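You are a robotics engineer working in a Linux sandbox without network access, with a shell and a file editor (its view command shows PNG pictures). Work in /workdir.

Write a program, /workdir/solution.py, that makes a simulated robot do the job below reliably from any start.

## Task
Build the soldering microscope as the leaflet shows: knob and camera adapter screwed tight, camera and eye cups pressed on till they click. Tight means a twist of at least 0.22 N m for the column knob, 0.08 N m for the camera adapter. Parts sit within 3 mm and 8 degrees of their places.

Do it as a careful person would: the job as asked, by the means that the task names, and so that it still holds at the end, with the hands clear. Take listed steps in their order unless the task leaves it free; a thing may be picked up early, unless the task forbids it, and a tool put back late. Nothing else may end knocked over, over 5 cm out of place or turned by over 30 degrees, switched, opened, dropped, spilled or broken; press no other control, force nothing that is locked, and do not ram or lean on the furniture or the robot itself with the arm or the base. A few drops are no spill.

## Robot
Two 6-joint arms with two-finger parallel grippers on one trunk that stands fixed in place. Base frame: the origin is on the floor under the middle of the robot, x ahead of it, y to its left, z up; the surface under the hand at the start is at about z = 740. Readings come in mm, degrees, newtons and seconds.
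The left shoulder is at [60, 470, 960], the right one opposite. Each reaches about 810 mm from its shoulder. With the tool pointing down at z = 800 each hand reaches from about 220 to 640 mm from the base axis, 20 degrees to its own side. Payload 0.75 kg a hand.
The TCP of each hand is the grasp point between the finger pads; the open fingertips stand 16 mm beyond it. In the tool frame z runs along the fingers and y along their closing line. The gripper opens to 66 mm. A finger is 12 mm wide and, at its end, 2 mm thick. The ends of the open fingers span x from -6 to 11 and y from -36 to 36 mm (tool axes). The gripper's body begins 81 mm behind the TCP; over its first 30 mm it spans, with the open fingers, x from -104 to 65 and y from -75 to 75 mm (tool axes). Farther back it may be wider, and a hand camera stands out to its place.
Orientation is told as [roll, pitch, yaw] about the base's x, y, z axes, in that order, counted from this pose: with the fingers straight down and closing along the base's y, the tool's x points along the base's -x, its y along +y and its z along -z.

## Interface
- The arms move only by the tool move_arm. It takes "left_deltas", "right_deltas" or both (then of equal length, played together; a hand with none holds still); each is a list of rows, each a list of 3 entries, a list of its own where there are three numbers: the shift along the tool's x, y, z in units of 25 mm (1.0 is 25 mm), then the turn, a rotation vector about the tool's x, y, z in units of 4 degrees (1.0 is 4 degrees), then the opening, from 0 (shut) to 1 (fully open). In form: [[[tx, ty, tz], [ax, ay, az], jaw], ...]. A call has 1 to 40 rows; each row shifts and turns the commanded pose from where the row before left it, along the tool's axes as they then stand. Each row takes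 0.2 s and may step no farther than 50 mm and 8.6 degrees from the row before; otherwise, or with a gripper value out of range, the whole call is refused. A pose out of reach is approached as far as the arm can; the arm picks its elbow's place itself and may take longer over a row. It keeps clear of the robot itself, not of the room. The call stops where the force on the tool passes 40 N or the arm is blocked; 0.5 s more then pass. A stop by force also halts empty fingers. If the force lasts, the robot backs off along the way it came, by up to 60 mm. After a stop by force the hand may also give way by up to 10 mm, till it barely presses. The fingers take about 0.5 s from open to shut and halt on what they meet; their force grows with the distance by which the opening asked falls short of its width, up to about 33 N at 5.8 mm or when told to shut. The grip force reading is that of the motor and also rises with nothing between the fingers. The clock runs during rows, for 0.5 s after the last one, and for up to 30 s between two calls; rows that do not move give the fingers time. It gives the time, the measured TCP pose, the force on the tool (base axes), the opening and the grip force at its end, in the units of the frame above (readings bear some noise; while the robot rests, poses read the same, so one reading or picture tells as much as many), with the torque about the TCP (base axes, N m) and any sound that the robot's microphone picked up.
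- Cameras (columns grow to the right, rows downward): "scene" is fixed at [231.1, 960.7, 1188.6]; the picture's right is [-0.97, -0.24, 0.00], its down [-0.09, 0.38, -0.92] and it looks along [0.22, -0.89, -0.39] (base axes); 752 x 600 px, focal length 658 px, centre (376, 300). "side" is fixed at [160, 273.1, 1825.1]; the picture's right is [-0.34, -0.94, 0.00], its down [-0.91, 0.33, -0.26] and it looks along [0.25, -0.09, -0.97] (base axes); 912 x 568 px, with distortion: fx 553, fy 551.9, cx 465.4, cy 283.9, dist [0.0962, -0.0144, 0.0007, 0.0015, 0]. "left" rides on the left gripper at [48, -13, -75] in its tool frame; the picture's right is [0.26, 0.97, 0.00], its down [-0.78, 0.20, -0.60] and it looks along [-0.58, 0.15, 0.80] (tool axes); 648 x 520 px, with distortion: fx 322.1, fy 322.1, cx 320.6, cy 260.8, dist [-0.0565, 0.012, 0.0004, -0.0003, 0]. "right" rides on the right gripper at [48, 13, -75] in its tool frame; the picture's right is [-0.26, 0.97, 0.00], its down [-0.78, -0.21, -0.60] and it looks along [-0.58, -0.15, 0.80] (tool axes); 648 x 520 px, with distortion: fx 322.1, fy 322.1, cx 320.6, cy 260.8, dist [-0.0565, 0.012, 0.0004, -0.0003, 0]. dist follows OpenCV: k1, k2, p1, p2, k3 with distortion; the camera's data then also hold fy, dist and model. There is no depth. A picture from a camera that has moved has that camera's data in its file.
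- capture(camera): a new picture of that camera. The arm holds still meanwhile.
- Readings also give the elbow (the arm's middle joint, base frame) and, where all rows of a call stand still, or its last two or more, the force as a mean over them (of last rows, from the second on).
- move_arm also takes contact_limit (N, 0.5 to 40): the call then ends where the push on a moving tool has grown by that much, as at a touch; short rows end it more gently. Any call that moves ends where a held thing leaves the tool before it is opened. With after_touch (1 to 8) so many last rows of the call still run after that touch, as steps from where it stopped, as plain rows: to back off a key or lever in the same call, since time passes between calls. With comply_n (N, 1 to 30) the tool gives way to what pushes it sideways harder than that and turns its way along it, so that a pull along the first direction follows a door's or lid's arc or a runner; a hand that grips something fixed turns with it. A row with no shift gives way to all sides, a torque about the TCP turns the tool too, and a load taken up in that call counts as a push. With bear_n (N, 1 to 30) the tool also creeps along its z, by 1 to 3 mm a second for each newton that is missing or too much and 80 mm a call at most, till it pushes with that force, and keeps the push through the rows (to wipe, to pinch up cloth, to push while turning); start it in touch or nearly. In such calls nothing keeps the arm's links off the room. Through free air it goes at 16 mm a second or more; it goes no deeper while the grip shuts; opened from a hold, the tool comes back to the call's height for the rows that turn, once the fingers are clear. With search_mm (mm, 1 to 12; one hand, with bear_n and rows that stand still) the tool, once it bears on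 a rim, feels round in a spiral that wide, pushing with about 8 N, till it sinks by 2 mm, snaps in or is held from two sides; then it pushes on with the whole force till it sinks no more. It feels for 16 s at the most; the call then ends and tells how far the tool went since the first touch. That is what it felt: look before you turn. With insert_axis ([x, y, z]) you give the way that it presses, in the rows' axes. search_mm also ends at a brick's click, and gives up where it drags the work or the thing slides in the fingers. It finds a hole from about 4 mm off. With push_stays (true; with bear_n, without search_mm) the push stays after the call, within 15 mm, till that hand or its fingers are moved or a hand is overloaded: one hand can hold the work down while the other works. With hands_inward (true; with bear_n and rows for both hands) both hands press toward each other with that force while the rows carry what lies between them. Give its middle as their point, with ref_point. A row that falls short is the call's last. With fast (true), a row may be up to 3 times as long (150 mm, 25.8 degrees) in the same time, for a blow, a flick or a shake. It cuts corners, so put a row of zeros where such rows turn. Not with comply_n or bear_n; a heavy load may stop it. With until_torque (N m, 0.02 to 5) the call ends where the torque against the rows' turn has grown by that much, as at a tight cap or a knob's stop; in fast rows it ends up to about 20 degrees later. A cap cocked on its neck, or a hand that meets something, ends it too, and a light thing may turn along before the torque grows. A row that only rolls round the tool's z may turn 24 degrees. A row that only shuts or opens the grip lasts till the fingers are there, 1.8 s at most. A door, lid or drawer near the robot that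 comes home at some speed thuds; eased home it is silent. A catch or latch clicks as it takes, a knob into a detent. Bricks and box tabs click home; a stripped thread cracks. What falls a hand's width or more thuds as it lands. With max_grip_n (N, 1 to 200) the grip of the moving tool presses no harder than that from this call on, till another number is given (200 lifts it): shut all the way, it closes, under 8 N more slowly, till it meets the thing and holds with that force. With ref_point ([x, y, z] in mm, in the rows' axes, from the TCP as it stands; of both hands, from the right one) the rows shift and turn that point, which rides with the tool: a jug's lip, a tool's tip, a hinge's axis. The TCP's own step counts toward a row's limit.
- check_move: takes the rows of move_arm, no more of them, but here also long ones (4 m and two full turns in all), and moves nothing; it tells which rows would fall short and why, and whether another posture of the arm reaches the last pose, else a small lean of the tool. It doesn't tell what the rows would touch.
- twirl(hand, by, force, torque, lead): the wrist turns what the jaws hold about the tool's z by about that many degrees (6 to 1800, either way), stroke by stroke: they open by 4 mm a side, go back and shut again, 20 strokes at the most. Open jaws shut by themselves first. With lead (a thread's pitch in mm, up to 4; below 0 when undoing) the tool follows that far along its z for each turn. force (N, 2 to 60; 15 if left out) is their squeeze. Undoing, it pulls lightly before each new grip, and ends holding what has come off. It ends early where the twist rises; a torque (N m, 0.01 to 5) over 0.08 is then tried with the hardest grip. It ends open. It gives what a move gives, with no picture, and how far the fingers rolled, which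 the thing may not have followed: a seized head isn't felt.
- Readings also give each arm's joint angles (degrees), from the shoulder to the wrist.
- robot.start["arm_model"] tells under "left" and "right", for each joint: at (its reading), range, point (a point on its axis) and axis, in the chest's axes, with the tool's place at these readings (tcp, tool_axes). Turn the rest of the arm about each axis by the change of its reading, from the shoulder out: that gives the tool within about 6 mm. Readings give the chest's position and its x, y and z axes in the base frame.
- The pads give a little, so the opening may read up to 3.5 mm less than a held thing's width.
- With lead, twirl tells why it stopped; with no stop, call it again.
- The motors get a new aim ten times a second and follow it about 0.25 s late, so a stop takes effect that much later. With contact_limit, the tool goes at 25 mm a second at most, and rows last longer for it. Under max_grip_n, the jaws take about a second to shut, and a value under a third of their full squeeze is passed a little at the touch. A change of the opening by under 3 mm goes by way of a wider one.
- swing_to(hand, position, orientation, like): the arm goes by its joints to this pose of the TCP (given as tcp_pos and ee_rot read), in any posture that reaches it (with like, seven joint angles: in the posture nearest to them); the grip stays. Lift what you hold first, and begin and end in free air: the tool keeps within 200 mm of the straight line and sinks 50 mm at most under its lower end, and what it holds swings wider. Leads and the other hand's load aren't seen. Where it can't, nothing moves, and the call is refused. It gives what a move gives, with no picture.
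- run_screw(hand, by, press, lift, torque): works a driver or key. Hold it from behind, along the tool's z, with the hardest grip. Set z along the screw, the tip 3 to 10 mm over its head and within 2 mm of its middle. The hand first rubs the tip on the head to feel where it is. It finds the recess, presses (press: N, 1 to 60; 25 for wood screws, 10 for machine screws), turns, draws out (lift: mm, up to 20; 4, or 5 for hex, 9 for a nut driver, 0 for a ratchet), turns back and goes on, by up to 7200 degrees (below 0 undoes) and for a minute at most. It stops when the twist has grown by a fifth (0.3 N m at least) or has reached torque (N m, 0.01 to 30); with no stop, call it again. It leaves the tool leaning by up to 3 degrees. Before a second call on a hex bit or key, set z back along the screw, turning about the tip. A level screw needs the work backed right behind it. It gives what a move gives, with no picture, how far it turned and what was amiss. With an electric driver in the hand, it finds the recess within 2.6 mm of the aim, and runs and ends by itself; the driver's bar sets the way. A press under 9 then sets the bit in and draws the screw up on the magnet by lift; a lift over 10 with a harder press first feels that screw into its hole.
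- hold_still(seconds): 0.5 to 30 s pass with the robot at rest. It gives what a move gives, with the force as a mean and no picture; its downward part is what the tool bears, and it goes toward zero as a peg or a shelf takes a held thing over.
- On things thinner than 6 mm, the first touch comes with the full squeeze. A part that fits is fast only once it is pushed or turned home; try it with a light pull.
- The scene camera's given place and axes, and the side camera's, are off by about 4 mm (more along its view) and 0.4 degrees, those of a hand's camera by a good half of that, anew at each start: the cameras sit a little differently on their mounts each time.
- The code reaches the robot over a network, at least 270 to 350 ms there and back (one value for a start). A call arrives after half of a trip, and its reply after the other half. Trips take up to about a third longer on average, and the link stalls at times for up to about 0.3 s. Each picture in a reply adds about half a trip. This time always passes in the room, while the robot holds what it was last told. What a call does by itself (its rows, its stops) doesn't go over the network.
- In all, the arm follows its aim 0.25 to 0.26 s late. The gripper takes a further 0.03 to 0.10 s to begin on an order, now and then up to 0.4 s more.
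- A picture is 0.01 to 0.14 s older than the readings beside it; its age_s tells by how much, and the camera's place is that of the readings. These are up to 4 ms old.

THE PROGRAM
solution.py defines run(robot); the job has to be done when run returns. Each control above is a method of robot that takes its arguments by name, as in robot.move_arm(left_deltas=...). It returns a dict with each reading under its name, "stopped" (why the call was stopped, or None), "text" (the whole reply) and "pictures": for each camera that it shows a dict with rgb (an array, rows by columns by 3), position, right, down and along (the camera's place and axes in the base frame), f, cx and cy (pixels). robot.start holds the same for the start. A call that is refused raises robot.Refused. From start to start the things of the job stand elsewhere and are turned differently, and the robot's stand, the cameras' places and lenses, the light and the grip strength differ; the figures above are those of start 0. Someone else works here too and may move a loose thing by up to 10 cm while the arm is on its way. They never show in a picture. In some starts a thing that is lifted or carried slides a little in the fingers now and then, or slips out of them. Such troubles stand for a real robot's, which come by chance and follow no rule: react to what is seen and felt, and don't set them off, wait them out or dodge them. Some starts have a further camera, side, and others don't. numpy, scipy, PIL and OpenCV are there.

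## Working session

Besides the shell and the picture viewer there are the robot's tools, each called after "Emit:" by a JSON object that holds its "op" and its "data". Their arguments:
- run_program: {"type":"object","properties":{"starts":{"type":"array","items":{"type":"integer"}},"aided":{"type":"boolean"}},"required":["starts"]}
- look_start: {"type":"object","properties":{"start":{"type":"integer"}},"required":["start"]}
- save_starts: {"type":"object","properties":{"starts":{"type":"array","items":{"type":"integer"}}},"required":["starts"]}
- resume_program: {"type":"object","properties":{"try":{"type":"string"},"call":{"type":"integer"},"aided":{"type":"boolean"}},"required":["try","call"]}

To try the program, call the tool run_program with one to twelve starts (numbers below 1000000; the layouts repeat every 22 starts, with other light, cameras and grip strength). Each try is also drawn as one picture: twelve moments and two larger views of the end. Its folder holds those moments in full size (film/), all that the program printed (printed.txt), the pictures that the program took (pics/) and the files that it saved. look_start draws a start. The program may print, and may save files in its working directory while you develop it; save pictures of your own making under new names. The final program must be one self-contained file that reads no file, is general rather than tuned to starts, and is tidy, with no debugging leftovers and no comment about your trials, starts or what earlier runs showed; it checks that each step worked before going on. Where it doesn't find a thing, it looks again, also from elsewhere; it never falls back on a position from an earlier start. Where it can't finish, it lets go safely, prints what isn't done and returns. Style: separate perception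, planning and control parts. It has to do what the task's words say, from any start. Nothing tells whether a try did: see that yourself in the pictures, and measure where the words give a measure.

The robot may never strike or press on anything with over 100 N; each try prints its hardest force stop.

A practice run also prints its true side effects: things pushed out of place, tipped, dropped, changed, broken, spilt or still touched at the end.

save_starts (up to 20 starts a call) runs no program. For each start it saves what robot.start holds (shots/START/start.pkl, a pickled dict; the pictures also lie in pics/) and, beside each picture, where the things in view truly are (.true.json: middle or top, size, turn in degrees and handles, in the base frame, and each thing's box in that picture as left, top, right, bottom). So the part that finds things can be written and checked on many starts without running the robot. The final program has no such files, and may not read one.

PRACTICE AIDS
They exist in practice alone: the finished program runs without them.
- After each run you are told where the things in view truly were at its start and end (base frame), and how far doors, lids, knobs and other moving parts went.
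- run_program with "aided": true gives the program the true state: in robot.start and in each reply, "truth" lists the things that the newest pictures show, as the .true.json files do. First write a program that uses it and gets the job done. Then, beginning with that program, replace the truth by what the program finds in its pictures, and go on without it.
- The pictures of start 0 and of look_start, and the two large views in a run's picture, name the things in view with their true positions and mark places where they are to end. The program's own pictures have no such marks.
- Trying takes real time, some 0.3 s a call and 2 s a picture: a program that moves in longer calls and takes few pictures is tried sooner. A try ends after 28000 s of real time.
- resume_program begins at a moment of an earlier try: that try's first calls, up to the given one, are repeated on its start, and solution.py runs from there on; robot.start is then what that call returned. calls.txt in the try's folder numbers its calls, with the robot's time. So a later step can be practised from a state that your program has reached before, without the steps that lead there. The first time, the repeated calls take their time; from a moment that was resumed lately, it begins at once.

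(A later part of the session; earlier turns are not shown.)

```bash
cd /workdir; cat src/e_paths.py; sed -n 325,365p src/a_geometry.py; sed -n 1,32p src/b_models.py; cat dev/c.py dev/rec.py dev/st.py dev/ed.py; cat /tmp/rt.py
```

```text
# ======================================================================================
# Planning: reach, clearance, routes and places to look from
# ======================================================================================

SAFE_LOW = np.array([-170.0, -60.0, 32.0, -165.0, 12.0, -165.0])
SAFE_HIGH = np.array([170.0, 69.2, 150.0, 165.0, 120.0, 165.0])
PARKED = np.array([-22.0, -8.0, 84.0, 0.0, 92.0, 0.0])
TRAVEL_GAP = 24.0
JOINT_REACH = np.array([9.0, 9.0, 7.0, 2.5, 3.5, 2.0])


class Setback(Exception):
    """A step went wrong in a way that another attempt may mend."""


def aimed(hand, point, lean, swing_=0.0, roll=0.0):
    """Tool axes that lean away from the shoulder by `lean`, swung about the vertical and rolled."""
    away = point - shoulder(hand)
    return rot_z(math.degrees(math.atan2(away[1], away[0])) + swing_) @ rot_y(-lean) @ TOOL_DOWN @ rot_z(roll)


def awkwardness(q):
    """Cost of postures near the arm's limits or near a stretched elbow or wrist; infinite beyond them."""
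    room = np.minimum(q - SAFE_LOW, SAFE_HIGH - q)
    cost = (np.maximum(1 - room / [20, 7, 25, 70, 22, 60], 0) ** 2) @ [1, 2, 2, 1, 2, 1]
    return np.where((room > 0).all(-1), cost, np.inf)


def least(measure, poses, points, margins=1.0):
    """For each pose, the least distance that `measure` gives for some points carried by it, in shares of margins."""
    count = max(1, 30000 // len(points))
    return np.concatenate([np.zeros(0)] + [(measure(carried(poses[first:first + count], points)) / margins).min(1)
                                           for first in range(0, len(poses), count)])


def between(start, end):
    """Postures some millimetres apart on the joints' straight way, both ends included."""
    return np.linspace(start, end, 3 + int(norm((end - start) * JOINT_REACH) / 7))


class Space:
    """The room as one arm meets it, with its fingers at some opening and perhaps a load (points, tool frame)."""

    MARKS = np.array([(0, 0, 16.0), (0, 75, -100), (0, -75, -100), (-100, 0, -110)])

    def __init__(self, calibration, field, opening=FULL_OPENING, load=None):
        self.calibration, self.hand, self.field = calibration, calibration.hand, field
        self.skin = np.concatenate([both_fingers(FINGER_SKIN[::2], opening), BODY_SKIN, WRIST_SKIN] + ([] if load is None else [load]))

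    def reach(self, T):
        """Joint readings for a tool pose, or None where the arm cannot take it with room to spare."""
        q = self.calibration.joints(T)
        return q if q is not None and (q > SAFE_LOW).all() and (q < SAFE_HIGH).all() else None

    def gaps(self, postures):
        """Least distance of the arm, the hand and its load from the obstacles in each posture, and where the hand is."""
        tools, links = self.calibration.bodies(np.asarray(postures))
        gaps = np.minimum(least(self.field.coarse, tools, self.skin), self.field.coarse(links).min(1))
        return gaps, carried(tools, self.MARKS)

    def gap(self, q):
        return self.gaps([q])[0][0]

    def exits(self, q):
        """Postures that withdraw the hand from where it is, without turning it."""
        T = self.calibration.tool(q)
        inward = unit((shoulder(self.hand) - T[:3, 3]) * [1, 1, 0])
        ways = [UP, -T[:3, 2], UP - T[:3, 2]] + [rot_z(turn) @ inward + rise * UP for turn in (0, 80, -80) for rise in (0.15, 1)]
        postures = self.calibration.rough_joints(np.array([T] + [shifted(T, far * unit(way)) for way in ways for far in (35, 80, 150, 250)]))
        return q + (postures[1:] - postures[0])[np.abs(postures[1:] - postures[0]).max(1) < 75]

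    def route(self, start, goal):
        """Close postures from start to goal that keep the best clearance to be had, and their gaps; None if there are none."""
        ends = np.array([start, goal])
        raised = [(a[0], lift, bend, *b[3:]) for a, b, lift, bend in itertools.product(ends, ends, (-15, 8, 28), (65, 95))]
        vias = np.concatenate([self.exits(start), self.exits(goal), raised])
        nodes = np.r_[ends, vias[(vias > JOINT_LOW + 2).all(1) & (vias < JOINT_HIGH - 2).all(1) & (vias[:, 4] > 8) & (vias[:, 2] > 25)]]
        own, marks = self.gaps(ends)

        @functools.cache
        def along(a, b):
            gaps, places = self.gaps(between(nodes[a], nodes[b]))
            return gaps, np.linalg.norm(places[:, None] - marks, axis=-1).mean(-1)

        for wanted, slope in ((TRAVEL_GAP, 0.16), (15.0, 0.06), (9.0, 0.0)):
            def is_free(a, b):
                gaps, away = along(min(a, b), max(a, b))
                return (gaps >= np.minimum((own - 3 + slope * away).min(1), wanted)).all()

            lengths = np.linalg.norm((nodes[:, None] - nodes) * JOINT_REACH, axis=-1) + 60
            for _ in range(250):
                before, path = dijkstra(lengths, indices=0, return_predecessors=True)[1], [1]
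                while path[0] > 0:
                    path.insert(0, before[path[0]])
                if path[0] < 0:
                    break
                legs = list(zip(path, path[1:]))
                blocked = [leg for leg in legs if not is_free(*leg)]
                if not blocked:
                    postures = np.concatenate([between(nodes[a], nodes[b]) for a, b in legs])
                    return postures, self.gaps(postures)[0]
                lengths[tuple(np.transpose(blocked))] = 0
                lengths[:, [node for node in path[1:-1] if not is_free(node, node)]] = 0
        return None

    def lookouts(self, point, distances, direction, near, obstacles=None):
        """Free postures, not far from `near`, whose camera sees a point clear of the fingers along some direction.

        If obstacles are given, none of them may hide the point but from close to it.
        """
        mount = self.calibration.mount
        sight = mount[:3, :3] @ unit([0, -0.36, 1])
        axes = np.array([aimed(self.hand, point, *angles)
                         for angles in itertools.product(range(-10, 101, 10), (-60, -40, -20, 0, 20, 40, 60), range(-180, 180, 30))])
        tools = np.tile(np.eye(4), (len(distances), len(axes), 1, 1))
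        tools[..., :3, :3], tools[..., :3, 3] = axes, [point - axes @ (sight * distance + mount[:3, 3]) for distance in distances]
        postures = self.calibration.rough_joints(tools)
        askew = np.degrees(np.arccos(np.clip(axes @ sight @ unit(direction), -1, 1)))
        costs = askew / 12 + np.nan_to_num(np.abs(postures - near).sum(-1)) / 130 + awkwardness(postures)
        costs += np.subtract(distances, distances[0])[:, None] / 50
        best = np.argsort(costs, axis=None)[:min(600, np.isfinite(costs).sum())]
        for T in tools.reshape(-1, 4, 4)[best[self.gaps(postures.reshape(-1, 6)[best])[0] > TRAVEL_GAP]] if len(best) else ():
            eye = apply(T, mount[:3, 3])
            sights = unit(point + corners((-8, 8), (-8, 8), (0, 12)) - eye)
            if obstacles is None or (obstacles.cast(eye, sights)[0] > norm(point - eye) - 45).mean() > 0.7:
                yield self.reach(T)

def shoulder(hand):
    return np.array([60.0, 470.0 * SIDE[hand], 960.0])


def chain(hand, q):
    """Tool pose, a point on each joint's axis and each axis, for one set of joint angles or many."""
    about_z, about_y = turns_about(-SIDE[hand] * UP, q[..., [0, 3, 5]]), turns_about((0, 1, 0), q[..., [1, 2, 4]])
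    base = about_z[..., 0, :, :]
    upper = base @ about_y[..., 0, :, :]
    fore = upper @ about_y[..., 1, :, :]
    rolled = fore @ about_z[..., 1, :, :]
    T = np.tile(np.eye(4), q.shape[:-1] + (1, 1))
    T[..., :3, :3] = rolled @ about_y[..., 2, :, :] @ about_z[..., 2, :, :]
    elbow = shoulder(hand) + upper @ UPPER_ARM
    root, wrist = shoulder(hand) + 0 * elbow, elbow + fore[..., 2] * FOREARM
    T[..., :3, 3] = wrist + T[..., :3, 2] * WRIST_TO_TCP
    axes = np.stack([base[..., 2], base[..., 1], base[..., 1], fore[..., 2], rolled[..., 1], T[..., :3, 2]], -2)
    axes[..., [0, 3, 5], :] *= -SIDE[hand]
    return T, np.stack([root, root, elbow, wrist, wrist, wrist], -2), axes


def forward(hand, q):
    return chain(hand, q)[0]


def joints_for(hand, T):
    """Joint angles, elbow up and wrist bent forward, for one tool pose or many; NaN beyond the arm's length."""
    s, upper = -SIDE[hand], math.hypot(UPPER_ARM[0], UPPER_ARM[2])
    x, y, z = np.moveaxis(T[..., :3, 3] - T[..., :3, 2] * WRIST_TO_TCP - shoulder(hand), -1, 0)
    r = np.hypot(x, y)
    d = np.hypot(r, z)
    d = np.where((d > 120) & (d < upper + FOREARM), d, np.nan)
    azimuth, lean = np.arctan2(y, x), np.arctan2(r, z)
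    lift = lean - np.arccos((upper ** 2 + d * d - FOREARM ** 2) / (2 * upper * d)) - math.atan2(UPPER_ARM[0], UPPER_ARM[2])
    pitch = lean + np.arccos((FOREARM ** 2 + d * d - upper ** 2) / (2 * FOREARM * d))
    ca, sa, cp, sp = (f(angle)[..., None] for angle in (azimuth, pitch) for f in (np.cos, np.sin))
    outward, across = ca * T[..., 0, :3] + sa * T[..., 1, :3], ca * T[..., 1, :3] - sa * T[..., 0, :3]
    under, along = cp * outward - sp * T[..., 2, :3], sp * outward + cp * T[..., 2, :3]
    return np.degrees(np.stack([s * azimuth, lift, pitch - lift, s * np.arctan2(across[..., 2], under[..., 2]),
                                np.arccos(np.clip(along[..., 2], -1, 1)), s * np.arctan2(along[..., 1], -along[..., 0])], -1))
# ======================================================================================
# Models: the kit, the robot's hand and the known world (mm; a part's z is its axis)
# ======================================================================================

MIRROR = (math.nan,) * 3
BLACK, WHITE, GREEN, WOOD = (62, 62, 68), (228, 228, 228), (79, 150, 127), (175, 169, 156)
BLUE, YELLOW, RED, BRASS = (50, 125, 215), (205, 160, 40), (200, 75, 65), (170, 140, 50)
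BROWN, GLASS, NAVY, GREY = (100, 75, 50), (45, 47, 55), (55, 70, 130), (95, 95, 95)
TABLE_Z, MAT_X, MAT_Y, MAT_TOP = 740.0, (-163.0, 157.0), 400.0, 9.0
BENCH_X, BENCH_Y, BASE_X, BASE_Y = (-208.0, 590.0), 595.0, (-87.5, 131.3), 84.3
BASE_TOP, COLUMN_X, WASHER_PROPS = 27.2, 98.0, 7.0


def disc(r, z, colour, x=0.0):
    return tube(r, z, z + 0.05, colour, at=(x, 0, 0))


def drum(r, z0, z1, colour, bevels, **place):
    """A cylinder whose lower and upper rim are bevelled."""
    pieces = tube(r, z0 + bevels[0], z1 - bevels[1], colour, **place)
    for bevel, span in zip(bevels, ((z0, z0 + bevels[0] + 1), (z1 - bevels[1] - 1, z1))):
        pieces += tube(r - bevel, *span, colour, **place) if bevel else []
    return pieces


class Kind:
    """A kind of thing: its shape, the turn after which it looks alike, whether it fits upside down too, and where."""

    def __init__(self, name, pieces, period=0.0, reversible=False, mouth=(0, 0, 0)):
        self.name, self.solid, self.period, self.reversible = name, Solid.of(pieces), period, reversible
        self.mouth, self.skin = np.array(mouth, float), self.solid.skin(5.0)
        self.middle = (self.skin.min(0) + self.skin.max(0)) / 2
import os; os.environ['OMP_NUM_THREADS']='1'; os.environ['OPENBLAS_NUM_THREADS']='1'
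import sys; sys.path.insert(0,'/workdir/dev')
import load as L; L.load(); globals().update({k:v for k,v in L._ns.items() if not k.startswith('_')})
from rec import *
from mont import mont
cv2.setNumThreads(1)
np.set_printoptions(precision=2,suppress=True,linewidth=200)
def TT(r,h):
    a,b,c=r[h+'_ee_rot']; return pose(r[h+'_tcp_pos'],rot_z(c)@rot_y(b)@rot_x(a)@TOOL_DOWN)
def fmt(a,w=6,p=2): return ''.join(f'{x:{w}.{p}f}' for x in a)
import json
def truth(s):
    seen={}
    for f in sorted(glob.glob(f'/workdir/shots/{s%22}/pics/*.true.json')):
        for t in json.load(open(f))['things']: seen[(t['name'],tuple(t['centre']))]=t
    return list(seen.values())
def kind_of(n): return [k for k in KIT if k.name in n and not(k is CAMERA)][0]
import state
def vs_truth(th):
    r=Rec.current; tr=r and r.truth
    tr=tr and (tr['things'] if isinstance(tr,dict) else tr)
    c=[np.array(t['centre']) for t in tr or [] if th is not None and th.pose is not None and th.kind.name in t['name'] and th.kind is not CAMERA]
    return 'T(%s)'%fmt(min((th.middle-x for x in c),key=norm),3,0) if c else ''
class FIT: last=None; count=0
def yaws(arm=None):
    r=Rec.current
    if r is None: return ''
    if arm is not None:
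        FIT.count+=1
        if r.truth is None or not(FIT.count%4==0 or arm.stopped): return ''
        r.capture(camera=arm.hand)
    return ' '.join(f"{n[:4]}:{x['yaw']+90:.0f}/{x['tilt']}"+(f"z{x['centre'][2]:.0f}" if n in('knob','adapter') else '') for n in ('ring light','focus','head','knob','adapter') for x in r.truth or [] if n in x['name'] and x['centre'][2]>830)
def tell(m,what,*a): note(what,m.thing,*a,m.state[:3,3],f"h {m.height:.1f}",vec_of(m.state[:3,:3]),"F",m.arm.force,(m.arm.stopped or "")[:60],m.arm.sound)
def note(*a):
    out=[]; th=None
    for x in a:
        if x is FIT: x=FIT.last
        if isinstance(x,Thing): th=x
        elif isinstance(x,Fit): out.append(vs_truth(th)+'['+' | '.join(('%d/%d '%tuple(x.tally([th],[v])) if th else '')+'bg %d/%d'%tuple(x.tally([t for t in x.things if t is not th],[v])) for v in x.views)+']')
        elif isinstance(x,np.ndarray): out.append('('+' '.join(f'{v:.1f}' for v in x.ravel())+')')
        elif isinstance(x,float): out.append(f'{x:.1f}')
        else: out.append(str(x))
    r=Rec.current
    open('notes.txt','a').write((f'{r.base+len(r.log)-1} ' if r else '')+' '.join(out)+'\n')
def checkpoint(ws,name,extra=None):
    ws.extra=extra; state.save(ws,name)
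L._ns.update(note=note,checkpoint=checkpoint,FIT=FIT,yaws=yaws,tell=tell)
def overlay(w,view,things,name):
    im=view.image[...,::-1].copy()
    for t in things:
        if t.pose is not None and view.inside(view.project(apply(t.pose,t.kind.skin))).any():
            e=Edges(view,t.solid,w.solids([t]),6,300)
            for u in e.uv: cv2.circle(im,(int(u[0]*4),int(u[1]*4)),3,(0,255,255) if t.kind in(MAT,STAND) else (255,0,255),-1,cv2.LINE_AA,shift=2)
    os.makedirs('ov',exist_ok=True); cv2.imwrite(f'ov/{name}.jpg',im)
def with_overlays():
    old=Workshop.interpret
    def new(self,shots,*a,**k):
        fit=FIT.last=old(self,shots,*a,**k)
        if len(fit.things)>2:
            for k,v in enumerate(fit.views[:len(shots)]): overlay(self.world,v,fit.things,self.robot.base+len(self.robot.log)-len(shots)+k)
        return fit
    Workshop.interpret=new
def resume(robot,run,name):
    base=dict(l.split() for l in open(f'/workdir/runs/{run}/states.txt'))[name]; open('base.txt','w').write(base+' '+run)
    return state.restore(f'/workdir/runs/{run}/state_{name}.pk',Rec(robot,int(base)))
# dev-only: records calls, replays them offline
import pickle,time,glob,json,cv2,numpy as np,os
class Rec:
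    current=None
    def __init__(s,robot,base=0): Rec.current=s; s._last=('start',{}); s.t0=time.time(); s.base=base; s._r=robot; s.start=robot.start; s.Refused=robot.Refused; s.log=[('start',{},s._strip(robot.start),0)]; s.t=0; s.truth=None; s.t0=time.time()
    def _strip(s,r):
        o={k:v for k,v in r.items() if k!='pictures'}
        o['pictures']={c:{**p,'rgb':cv2.imencode('.png',np.asarray(p['rgb']),[cv2.IMWRITE_PNG_COMPRESSION,1])[1]} for c,p in (r.get('pictures') or {}).items()}
        with open('log.pk','ab') as f: pickle.dump((getattr(s,'_last',('start',{})),o),f)
        return None
    def __getattr__(s,n):
        f=getattr(s._r,n)
        def g(**k):
            t=time.time(); r=f(**k); s.t+=time.time()-t; s.truth=r.get('truth') if n=='capture' else s.truth; s._last=(n,k); s.log.append((n,time.time()-t,s._strip(r))); return r
        return g
def readlog(d,pics=True):
    out=[]
    with open(d+'/log.pk','rb') as f:
        while True:
            try: (n,k),r=pickle.load(f)
            except EOFError: return out
            out.append((n,k,r))
def unpack(r): return {**r,'pictures':{c:{**p,'rgb':cv2.imdecode(p['rgb'],1)} for c,p in r['pictures'].items()}}
class End(BaseException): pass
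class Replay:
    class Refused(Exception): pass
    def __init__(s,d,i=0): s.L=readlog(d); s.start=unpack(s.L[0][2]); s.i=i
    def __getattr__(s,n):
        def g(**k):
            j=s.i+1
            if n=='capture':
                while j<len(s.L) and s.L[j][0]!='capture': j+=1
            elif j<len(s.L) and s.L[j][0]=='capture': return unpack([l for l in s.L[:j] if l[0]!='capture'][-1][2])
            if j>=len(s.L): raise End()
            s.i=j; return unpack(s.L[j][2])
        return g
import sys,re,glob,collections
# st.py RUNPREFIX : compact trace of every fitting
for f in sorted(sum([glob.glob(f'/workdir/runs/{a}_start*/notes.txt') for a in sys.argv[1].split(',')],[])):
    run=f.split('/')[-2].split('start')[1]; cur=None; out=[]
    for l in open(f):
        w=l.split()
        if len(w)<2: continue
        if w[1]=='==':
            m=re.match(r'\d+ == (.*) (left|right) (True|False) (\S+) (\S+)',l); out.append([m[1],f'{run}@{w[0]} {m[2][0]}{"" if m[3]=="True" else "~"} w{float(m[4]):.0f} a{float(m[5]):.0f}:'])
        elif not out: continue
        elif w[1]=='in':
            v=[float(x) for x in re.search(r'\((.*?)\)',l)[1].split()]; n=sum(x*x for x in v)**.5
            if n>2.5: out[-1].append(f'IN{n:.0f}')
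        elif w[1] in('try','look','slid','stuck','pressed','touch','left','press'):
            m=re.search(r'\((\S+) (\S+) (\S+)\) h (\S+) \((\S+) (\S+) (\S+)\) F \((\S+) (\S+) (\S+)\)',l); v=[float(x) for x in m.groups()]
            if w[1]=='try': out[-1].append(f't{-v[2]:.1f}/{(v[0]**2+v[1]**2)**.5:.1f}')
            elif w[1] in('look','touch'): out[-1].append(f'{"L" if w[1]=="look" else "T"}{-v[2]:.1f}/{(v[0]**2+v[1]**2)**.5:.1f}')
            else: out[-1].append(dict(slid='s',stuck='STUCK',pressed='p',left='=',press='P')[w[1]]+f'{v[3]:.0f}'+('!' if 'heard' in l else ''))
        elif w[1]=='SLIP': out[-1].append('slip')
        elif w[1]=='SETBACK': out[-1].append('<'+' '.join(w[-3:])[:25]+'>')
    for o in out:
        if len(sys.argv)<3 or any(k in o[0] for k in sys.argv[2:]): print(o[0][:10].ljust(10),' '.join(o[1:]))
def sub(f,a,b,n=1):
    f='/workdir/'+f; s=open(f).read(); assert a in s,(f,a); open(f,'w').write(s.replace(a,b,n))
def cut(f,a,b,new=''):
    f='/workdir/'+f; s=open(f).read(); i=s.index(a); j=s.index(b,i+1) if b else len(s); open(f,'w').write(s[:i]+new+s[j:]); return s[i:j]
import sys,runpy; sys.path.insert(0,'/workdir/dev')
from rec import Replay
r=Replay('/workdir/runs/027_start9')
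runpy.run_path('/workdir/solution.py')['run'](r)
```

```bash
cd /workdir; python dev/st.py 029 | cut -c1-260
```

```text
stage plat 10@58 l w56 a30: t3.4/0.7 L3.1/0.7 =0
stage clip 10@85 l w16 a40: slip t1.0/1.1 t3.8/0.3 L3.5/0.2 s2 p0 p0 =0
stage clip 10@118 l w16 a30: t4.4/0.5 L4.2/0.5 p-0 =0
spot lamp  10@147 r w26 a40: t1.0/0.6 t1.5/0.1 L1.1/0.2 t4.7/0.6 L4.9/0.8 s1 p-0 =-0
spot lamp  10@182 l w26 a10: slip t5.8/0.9 L5.9/0.7 s2 p0 =0
ring light 10@212 l w40 a50: t7.2/1.0 L7.2/0.5 s69 s51 s35 s16 s1 p1 p0 =1
guard lens 10@246 r w56 a52: t4.2/0.4 L4.4/0.6 s4 p-0 =0
spacer sle 10@276 r~ w36 a30:
spacer sle 10@295 l w36 a50: t3.9/0.3 L3.8/0.5 s47 s28 s10 s2 p-0 =-0
focus arm  10@327 l~ w37 a23: IN4 IN3
focus arm  10@347 l w37 a57: t2.6/1.1 L2.5/0.5 s24 s5 s3 p-0 =0
column was 10@378 r w37 a60: t-1.7/1.6 t-0.1/1.0 L-0.6/5.2 t-2.1/2.9 t-0.2/1.4 t-0.1/1.4 L0.2/5.1 t1.2/1.5 L1.4/0.6 =-0
column kno 10@414 r~ w40 a40:
column kno 10@432 l w40 a60: <where it was>
column kno 10@443 l w40 a60: L-4.5/0.5 T0.8/0.5 L0.7/0.2 =-1
zoom body  10@525 r w58 a81:
zoom body  10@528 r w58 a70: t0.4/3.1 t4.7/0.6 L5.2/0.3 s8 s3 p-0 =0
prism head 10@558 r w30 a64: t2.9/1.9 L3.4/3.7 t7.4/2.0 L8.6/2.2 =-2 =0
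camera ada 10@591 r w31 a50: L-11.4/0.2 T-3.2/1.0 L-3.2/1.0 =1 =1
camera     10@681 r w44 a60: L-2.7/0.8 T4.3/0.4 L4.9/0.4 P-0! L5.8/0.2 P-0
stage plat 14@58 l w56 a30: t1.3/1.7 t3.1/0.8 L2.7/0.8 =0
stage clip 14@86 l w16 a40: t-1.0/2.6 t0.5/1.1 L0.3/0.9 t-0.0/1.2 t-0.3/1.6 t0.4/0.4 L1.0/0.3 t-0.2/1.1 t0.3/0.5 t0.8/0.1 L0.3/0.3 t1.2/0.5 t1.5/0.3 t2.6/0.4 L2.8/0.1 s5 p0 =0
stage clip 14@131 l w16 a40: t3.8/0.3 slip L4.3/0.7 p-1 =1
spot lamp  14@160 l w18 a40: t1.1/2.1 t4.4/0.7 L4.6/0.4 s2 p-0 =0
spot lamp  14@191 l w26 a30: t5.2/0.6 L5.5/0.6 s1 p-0 =0
ring light 14@222 l w40 a50: t4.8/1.1 L4.8/0.6 s68 s50 s31 s14 s3 p-1 =0
guard lens 14@255 r w56 a61: t1.7/1.5 t8.2/2.8 L8.2/0.6 p-0 =0
spacer sle 14@284 r w36 a60: t4.9/0.2 L4.9/0.5 s45 s25 s6 s1 p0 p0 =0
focus arm  14@318 l~ w37 a3:
focus arm  14@336 l w37 a57: t6.0/0.5 L5.8/0.4 s21 s1 p0 =0
column was 14@365 r w37 a60: <the column washer>
column was 14@376 r w37 a60: <where it was>
column was 14@386 r~ w37 a30: <from the fingers>
column was 14@405 r~ w37 a50:
column was 14@421 l w37 a50: t1.1/1.4 L1.0/1.3 =1
column kno 14@449 r~ w40 a30:
column kno 14@466 l w40 a60: L-3.9/0.6 T-0.2/0.3 L-0.2/0.3 =0
zoom body  14@590 r w58 a61: t4.3/1.1 L4.6/0.5 s8 s3 p1 p0 =1
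prism head 14@623 r w30 a55: slip t4.4/0.9 L4.0/0.7 s0 p0 =0
camera ada 14@652 r w31 a50: L2.3/0.1 T-1.4/0.6 L-1.6/0.6
stage plat 15@58 l w56 a30: t3.5/0.4 L3.3/0.6 =0
stage clip 15@86 l w16 a40: t5.5/0.5 L5.4/0.6 p0 =1
stage clip 15@115 l w16 a30: t0.6/1.0 t0.7/1.0 L0.5/0.7 t4.0/0.7 L4.0/0.4 s0 p0 =1
spot lamp  15@148 r w26 a30: t5.0/0.8 L5.1/0.6 s2 p-0 =0
spot lamp  15@178 l w26 a40: t3.4/0.6 L3.5/0.5 s2 p-0 =0
ring light 15@208 l w40 a50: t6.8/1.1 L6.8/0.6 s68 s50 s32 s13 s4 p1 p1 =1
guard lens 15@242 r w56 a42: t2.4/1.9 L1.9/0.9 s2 p-1 =-0
spacer sle 15@271 r w36 a60: t-0.0/1.2 t1.2/0.9 L1.2/1.2 t-0.1/1.0 t4.4/1.1 L4.2/0.9 s51 STUCK53 s37 s22 s5 s6 STUCK7 s2 p1 p1 =1
focus arm  15@317 l~ w37 a23:
focus arm  15@334 l w37 a57: t3.8/0.2 L4.0/0.2 s25 s8 s4 p-0 =1
column was 15@365 r w37 a60: slip t-7.3/2.5 t-7.1/1.9 L-7.2/2.7 t-6.9/4.6 t-5.8/2.8 t-6.5/4.2 slip L-6.6/13.1 t-1.9/6.7 t-2.2/4.7 t-2.0/0.9 L-2.0/1.0 t-2.0/1.6 t-2.4/1.3 t-2.6/0.7 L-2.3/0.5 s5 p4 p5 =0
column kno 15@412 r~ w40 a30:
column kno 15@429 l w40 a60: L-1.7/0.5 T0.2/0.6 L0.3/0.4 =-0
zoom body  15@571 r w58 a51: t1.6/1.6 t6.2/0.5 L6.2/1.2 s8 s4 p-0 =0
prism head 15@603 r w30 a64: slip t-2.4/0.4 t-2.6/0.4 L-2.2/0.2 t-1.4/0.2 t-3.0/1.7 t2.6/0.6 L2.7/0.9 s5 p0 p0 =-0
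camera ada 15@639 r~ w31 a40:
camera ada 15@656 l w31 a40: slip L-5.1/0.7 T2.1/1.6 L1.5/4.9
stage plat 17@58 l w56 a50: t1.8/0.9 t1.8/0.9 L1.7/0.9 t1.6/0.4 t1.1/0.6 t0.4/0.2 L0.4/1.0 t-0.2/2.3 t-0.1/0.5 t-0.3/0.0 L0.0/1.0 t-2.0/0.6 t-3.3/0.6 t-3.1/0.1 slip L-2.6/0.8 <reach that far> slip
stage plat 17@111 l~ w56 a10:
stage plat 17@127 r w56 a40: t1.0/2.1 t2.1/0.4 L1.9/0.4 =0
stage clip 17@155 r w16 a50: t5.5/0.4 L5.5/0.4 p0 =0
stage clip 17@184 l w16 a40: t5.1/0.7 L5.6/0.8 p-0 =-0
spot lamp  17@213 r w26 a40: t-1.2/3.8 t4.1/0.6 L4.1/0.6 s3 p0 =0
spot lamp  17@246 l w26 a40: t1.5/0.4 t5.4/0.6 L5.4/0.8 s1 p0 =0
ring light 17@279 l~ w27 a20:
ring light 17@298 r w40 a50: t4.7/0.3 L4.8/0.4 s71 s51 s33 s14 s2 p0 =1
guard lens 17@333 r w56 a21: IN3 t3.7/0.4 L3.8/0.3 s4 p-0 =1
spacer sle 17@364 r w36 a50: t1.2/1.4 t4.6/0.2 L4.4/0.5 s47 s29 s13 s6 p1 p1 =1
focus arm  17@399 l~ w37 a23: IN4 IN4 IN3
focus arm  17@419 r w37 a47: <the measured one> <the measured one> slip
focus arm  17@442 r w37 a47: t2.6/0.8 L2.5/0.6 s42 STUCK52 s44 STUCK46 s44 STUCK48 =0 =-0 =0 <in its place>
focus arm  17@553 l~ w37 a37:
focus arm  17@570 r w37 a67: t2.1/2.5 t3.6/0.6 L3.0/0.3 s29 STUCK29 s10 s6 STUCK4 s6 STUCK4 =-0
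column was 17@612 r w37 a50: t-0.4/0.2 L-0.5/0.2 =0
column kno 17@640 r w40 a50: L-4.0/0.1 T-0.1/0.1 L-0.1/0.4 =0
zoom body  17@722 r w58 a50: t2.2/0.6 t3.9/0.4 L4.2/0.6 s9 s1 p0 =1
prism head 17@752 r w30 a21: IN4 t6.4/0.9 L6.3/1.2 p0 p0 =1
camera ada 17@784 r w31 a40: L-3.4/0.2 T1.7/0.7 L1.8/0.3
stage plat 18@58 r w56 a40: t2.2/0.7 L2.1/0.5 =0
stage clip 18@84 r w16 a20: t0.9/0.5 t1.2/0.3 L3.8/1.3 s2 p-3 =0
stage clip 18@114 l w16 a40: t5.0/0.6 L5.3/0.8 p-0 =0
spot lamp  18@143 r w26 a30: t1.5/1.2 t4.7/0.8 L4.8/0.6 s0 p-0 =0
spot lamp  18@175 l~ w26 a40:
spot lamp  18@194 l w26 a40: t0.7/1.0 t0.7/0.9 L0.6/0.7 t4.2/0.4 L4.5/0.2 s2 p-0 =0
ring light 18@227 l~ w27 a40:
ring light 18@244 r w40 a50: t4.8/0.1 L5.1/0.6 s67 s48 s28 s10 s1 p0 =1
guard lens 18@278 r w56 a50: t4.6/0.9 L4.6/0.3 s1 p-0 =1
spacer sle 18@308 r w36 a50: t3.9/0.1 L4.0/0.3 s46 s26 s8 s2 p0 =1
focus arm  18@341 l~ w37 a23: IN4 IN3
focus arm  18@360 r w37 a37: t2.2/1.1 t4.6/0.9 L4.0/0.7 s23 s3 p0 =1
column was 18@391 r w37 a40: t0.7/1.8 t1.1/1.3 slip L1.0/1.7 t2.0/1.5 L1.7/1.4 =-0
column kno 18@422 r w40 a40: L-6.1/0.2 T-0.6/0.6 L-0.4/1.1 =-0
zoom body  18@489 r w58 a30: t0.6/2.0 t1.6/0.8 L1.3/0.4 t1.6/0.9 t4.7/0.4 L5.0/2.0 s7 s2 p-0 =1
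prism head 18@524 r w58 a10: t3.6/0.8 L3.5/0.8 s2 p1 p1 =0
camera ada 18@555 r w31 a40: L-6.6/0.9 T0.6/0.4 L0.8/0.6 =1 =1
camera     18@623 r w44 a40: <where it was>
camera     18@634 r w44 a30: L-5.1/0.4 T1.1/0.4 L1.1/0.1 P1 L4.7/0.3 P0! L5.8/0.2 P-0 L5.9/0.4 P-0 L6.0/0.4 P-1 L6.0/0.4 P-4 slip L5.8/0.6 P-32 <from the fingers>
stage plat 19@58 l~ w56 a10:
stage plat 19@75 r w56 a40: t2.0/0.9 t3.6/0.9 L3.6/0.9 =0
stage clip 19@103 r w16 a20: t0.6/0.9 t5.1/0.8 L5.1/0.7 p-1 =0
stage clip 19@132 l~ w16 a30:
stage clip 19@149 r w16 a30: t-0.1/1.6 t3.2/0.1 L3.2/0.2 s3 p-0 =0
spot lamp  19@180 r w26 a40: t4.7/0.3 L4.7/0.2 s1 p0 =0
spot lamp  19@210 l~ w26 a40:
spot lamp  19@229 l w26 a40: t5.7/0.1 L5.4/0.3 s0 =0
ring light 19@257 l~ w27 a40:
ring light 19@275 r w40 a50: t4.7/0.9 L4.6/0.9 s68 s49 s30 s9 s3 p0 =1
guard lens 19@309 r w56 a10: t4.8/0.3 L4.8/0.0 s2 p-1 =-0
spacer sle 19@339 r w36 a40: t4.0/0.4 L4.0/0.3 s46 s24 s5 s0 p0 =1
focus arm  19@372 l~ w37 a23: IN7 IN4 IN4 <the focus arm>
focus arm  19@384 l~ w37 a47:
focus arm  19@402 r w37 a37: t1.7/0.8 t2.2/0.8 L1.9/0.8 s36 slip STUCK50 s44 STUCK51 s46 slip STUCK51 =0 =0 =0 <in its place> <can take it> <can take it>
stage plat 4@58 l~ w56 a10:
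stage plat 4@75 r w56 a40: t1.9/1.0 t2.2/0.4 L2.3/0.6 =0
stage clip 4@103 l~ w16 a20:
stage clip 4@121 r w16 a40: slip t4.7/0.5 L4.8/0.4 p0 =0
stage clip 4@149 l~ w16 a20:
stage clip 4@168 l w16 a50: t5.2/0.4 L5.1/0.0 p0 =1
spot lamp  4@195 r w26 a10: slip t6.4/0.7 L6.2/0.5 s1 p-0 =0
spot lamp  4@225 r w18 a40: slip t0.9/1.8 t3.0/0.3 L2.9/0.2 s2 p-0 =-0
ring light 4@256 l~ w40 a40:
ring light 4@274 r w40 a50: slip t5.5/0.1 L5.4/0.3 s70 s52 s35 s18 s4 p-0 =0
guard lens 4@307 r w56 a52: t6.0/0.9 L6.2/0.2 p-1 =1
spacer sle 4@335 r w36 a50: t1.7/0.8 t3.6/0.4 L3.8/0.5 s49 s33 s16 s4 p0 =1
focus arm  4@368 l~ w37 a3:
focus arm  4@386 r w37 a57: <the measured one> slip slip <where it was>
focus arm  4@419 l~ w37 a23: IN3 IN3
focus arm  4@438 r w37 a47: <the measured one> <no free way>
stage plat 5@58 l w56 a30: t1.3/1.3 t2.7/0.4 L2.1/0.4 =0
stage clip 5@87 l w16 a40: t1.5/0.7 t5.5/0.5 L5.1/0.5 p-0 =0
stage clip 5@117 l w16 a40: t0.1/1.6 t4.9/0.1 L5.1/0.4 p0 =0
spot lamp  5@146 r w26 a30: t0.6/1.3 t3.3/0.6 L3.5/0.6 s2 p-0 =0
spot lamp  5@178 r~ w18 a50: slip
spot lamp  5@197 l w26 a40: slip t1.1/0.7 t4.9/0.8 L4.8/0.7 s2 p-0 =0
ring light 5@229 l w40 a50: t6.8/0.3 L7.0/0.5 s68 s49 s31 s12 s4 p0 p0 =1
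guard lens 5@263 r w56 a41: t1.4/2.6 t4.5/0.5 L4.7/0.8 s3 p-1 =0
spacer sle 5@294 r w36 a60: t5.1/0.4 L5.2/0.3 s47 s32 s18 STUCK14 s4 p0 p0 =1
focus arm  5@330 l w37 a57: t3.3/0.7 L4.0/0.6 s24 s4 s1 p-0 =1
column was 5@362 r~ w37 a10:
column was 5@382 l w37 a50: t0.1/1.3 t0.5/1.3 L0.3/1.1 t0.6/1.1 t0.5/1.0 t0.5/1.7 L0.4/1.5 t0.5/1.8 t0.3/0.3 L0.5/0.5 =0
column kno 5@420 l w40 a50: L-3.1/0.7 T0.3/0.7 L0.1/0.2 =0
zoom body  5@504 r w58 a50: t5.9/0.9 L6.0/0.6 s4 p0 =1
prism head 5@534 r w30 a64: slip t-0.0/0.1 t1.9/0.1 L1.8/0.6 s8 STUCK12 s5 p-0 =-0
camera ada 5@570 r w31 a50: L-3.9/0.5 T2.0/0.7 L2.0/0.1 =1 =0
camera     5@658 r w44 a60: L-5.1/0.6 T1.6/0.6 L1.0/1.0 P1 L5.4/0.0 P-0! L6.1/0.5 P-0 L6.1/0.4 P-1 L6.1/0.5 P-0 L6.0/0.4 P-0 slip L5.6/1.7 P-17 L23.1/10.8 <from the fingers>
stage plat 6@58 l~ w56 a0:
stage plat 6@76 r w56 a30: <where it was>
stage plat 6@91 l~ w56 a20:
stage plat 6@108 r w56 a30: t0.8/2.0 t1.6/0.4 L3.3/0.6 =0
stage clip 6@136 r w16 a20: t4.2/0.9 L4.3/0.6 p-1 =0
stage clip 6@165 l~ w16 a50:
stage clip 6@182 r w16 a20: t5.5/0.4 L5.6/0.2 p-0 =1
spot lamp  6@210 r w26 a10: slip t5.3/0.5 L5.4/0.4 s1 p0 =0
spot lamp  6@240 r w26 a20: slip t1.5/0.9 t5.2/0.2 L5.1/0.2 s0 p-0 =0
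ring light 6@271 l~ w27 a40:
ring light 6@290 r w40 a50: t3.9/0.6 L4.0/0.7 s71 s54 s37 s19 s3 p0 p0 =1
guard lens 6@324 r w56 a12: t5.7/0.8 L5.6/0.4 s-0 =1
spacer sle 6@352 r w36 a40: t10.1/0.4 L10.0/0.5 s39 s18 s2 p1 p1 =2
focus arm  6@385 l~ w37 a23: IN7 IN6 IN4 <the focus arm>
focus arm  6@397 l~ w37 a23:
focus arm  6@413 r w37 a37: t5.7/0.4 L5.6/0.1 s24 s5 s1 p-0 =1
column was 6@444 r w37 a40: t-0.0/1.9 t-0.1/1.1 L-0.4/1.3 t-0.2/2.1 t-0.3/0.4 slip L-0.3/0.9 t-0.8/0.6 L-0.9/0.9 t-0.7/0.2 L-1.0/0.4 p4 p4 =0
column kno 6@485 r w40 a50: L-0.3/0.1 T-1.6/0.7 L-1.7/0.8 =0
zoom body  6@556 r w58 a50: t4.6/0.6 L4.9/0.1 s8 s2 p0 =1
prism head 6@587 r w30 a46: slip t4.2/1.3 L4.0/1.2 s2 p-1 =-0 =-1 =-0 <not sit right>
prism head 6@624 r w58 a88: t0.2/0.5 t0.2/0.8 L-0.0/1.0 t-0.2/0.1 t-0.2/0.2 t-0.2/0.4 L-0.0/0.4 t0.3/0.8 t0.4/1.4 t0.5/1.5 L0.3/1.2 t0.0/0.1 t-0.1/1.3 t0.0/1.2 L-0.1/1.3 t-0.1/0.7 t-0.4/0.9 t-0.0/1.4 L0.1/1.4 <not go in>
prism head 6@679 r w58 a88: t1.2/0.4 t1.1/0.9 L0.6/1.0 t0.8/0.5 t0.6/0.7 t0.7/0.5 L0.4/0.2 t0.5/0.6 t0.4/1.6 t0.3/0.7 L0.4/0.4 t0.6/0.9 t0.4/0.5 t0.3/1.0 L0.1/0.8 t0.0/1.1 t0.2/1.0 t0.3/0.7 L0.2/0.5 <not go in>
prism head 6@733 r w58 a88: t1.5/0.2 t1.2/0.7 L0.8/0.6 t0.7/0.9 t1.0/0.1 t1.0/0.2 L0.3/0.4 t0.3/0.5
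focus arm  7@58 l w37 a47: t0.9/3.1 t0.6/2.8 L0.2/3.0 t0.5/1.2 t1.8/2.6 t0.3/1.9 L0.3/1.9 t0.7/0.4 t0.6/1.5 t0.5/1.8 L0.7/1.7 t4.0/0.6 L4.1/0.7 s74 STUCK80 s66 STUCK68 s53 s40 STUCK41 =-0
zoom body  7@112 r w58 a51: t0.9/1.7 t1.9/1.0 L2.6/0.9 s11 s5 p4 p4 =1
prism head 7@146 r w30 a51: t0.4/0.9 t-0.5/1.1 L-0.7/1.2 t-1.7/1.6 t-0.7/0.9 t-1.6/0.3 L-1.7/0.3 t-0.8/1.5 t-0.9/0.8 t-1.9/0.2 L-1.7/0.1 t-0.2/0.6 t-2.5/2.1 t-2.4/1.7 L-2.1/1.7 t-0.5/2.0 t-1.8/1.0 t-0.5/0.6 L-0.9/0.5 <not go in>
prism head 7@202 r w30 a22: t2.8/0.8 L3.1/0.2 s5 p0 p-0 =0
camera ada 7@231 r w31 a40: L-2.2/0.8 T-0.2/0.4 L-0.3/0.4 =-0 =0 =-0 <in its place> <has been found>
camera     7@400 r~ w44 a40:
camera ada 7@417 r w31 a50: <where it was>
eyepiece   7@427 r w30 a42: slip t7.2/3.2 L6.9/3.6 s1 p-4 =-0 =-0 =0 <in its place>
eyepiece   7@472 l w30 a32: t4.1/1.6 L4.0/1.5 s2 p-7 =0 =0 =-0 <in its place>
eyepiece   7@574 r w30 a84: IN24 IN25 <round the eyepiece>
eyepiece   7@641 l w30 a107: IN8 IN5 IN3 t5.0/0.6 L3.9/2.0 s1 p-11 =-1 =-0 =-0 <in its place>
eyepiece   7@687 r w30 a68: <where it was>
eyepiece   7@756 l w30 a91: IN10 IN3 IN5 <round the eyepiece>
focus arm  8@58 l~ w37 a23: IN3 IN3 IN4 <the focus arm>
focus arm  8@70 l~ w37 a23: IN3
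focus arm  8@88 r w37 a27: t5.3/0.3 L5.3/0.1 s69 s51 s32 s13 s2 p-0 =0
zoom body  8@121 r w58 a20: slip t5.8/0.1 L5.9/0.3 s6 s1 p1 p0 =1
prism head 8@153 r w58 a1: IN21 IN21 <the prism head>
prism head 8@164 r w58 a1: t5.0/0.5 L4.8/0.2 p0 =1
camera ada 8@193 r w31 a1: L-5.1/0.8 T1.1/0.6 L1.4/0.4 =2
camera     8@271 r w44 a3: L-3.8/0.6 T1.1/1.0 L1.2/1.2 P-0! L6.3/0.8 P0 L6.6/0.7 P-0 L6.6/0.8 P-2 L6.6/1.0 P-2 slip L6.7/1.2 P-3 L6.9/1.6 P-18 slip L6.9/1.1 P-21 <from the fingers> <has been found> <has been found>
eyepiece   8@448 r w30 a50: t5.1/1.0 L3.2/3.0 s12 STUCK11 s-0 =-0 =0 =0 <in its place>
eyepiece   8@555 r w30 a98: t4.6/0.2 L4.1/0.3 s0 =0 =0 =-1 <in its place>
eyepiece   8@598 r w30 a90: t5.1/0.4 L5.0/0.5 s0 p-7 =0! =0 =0 <in its place>
eyepiece   8@701 r w30 a41: t4.9/0.1 L3.7/1.8 s1 p0 p0 =1 =1 =0 <in its place> <has been found>
focus arm  9@58 l w37 a57: IN5 t5.7/0.5 L5.8/0.7 s68 s49 s31 s12 s4 p-0 =0
zoom body  9@93 r w58 a31: t5.3/0.9 L4.8/0.5 s8 s2 p1 p1 =1
prism head 9@125 r w30 a42: <from the fingers>
prism head 9@144 r w30 a47: t4.9/0.5 L5.3/0.9 p-0 =1
camera ada 9@171 r w31 a40: L-5.8/0.3 T-0.4/0.8 L-0.4/0.9 =0 =1 =1
camera     9@244 r w44 a30: L-0.6/0.4 T0.9/0.9 L0.8/0.9 P2 L4.4/0.9 P0! L5.7/0.7 P0 L5.6/0.6 P1 L5.6/0.4 P0 slip L5.6/0.5 P-1 L5.7/0.5 P-40 <from the fingers> <has been found> <has been found>
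eyepiece   9@418 r w30 a50: <where it was>
eyepiece   9@431 r w30 a34: t1.1/2.3 t1.2/0.8 L-0.7/3.1 t3.6/1.0 L3.3/0.4 s2 p1 p0 =1
eyepiece   9@466 r w30 a88: t5.3/0.1 L5.8/0.7 s1 p0 =1
eye cup    9@497 r w34 a42: L-4.0/0.1 T1.8/1.4 L2.6/0.6 P1 L3.6/0.4 P1! L4.3/0.1 P0 L4.4/0.1 P0 L4.4/0.1 P0 L4.4/0.1 P0 L4.6/0.1 P-0 L4.6/0.1 P-56 L61.4/59.7 <does not click> slip <eye cup down> <eye cup down>
```

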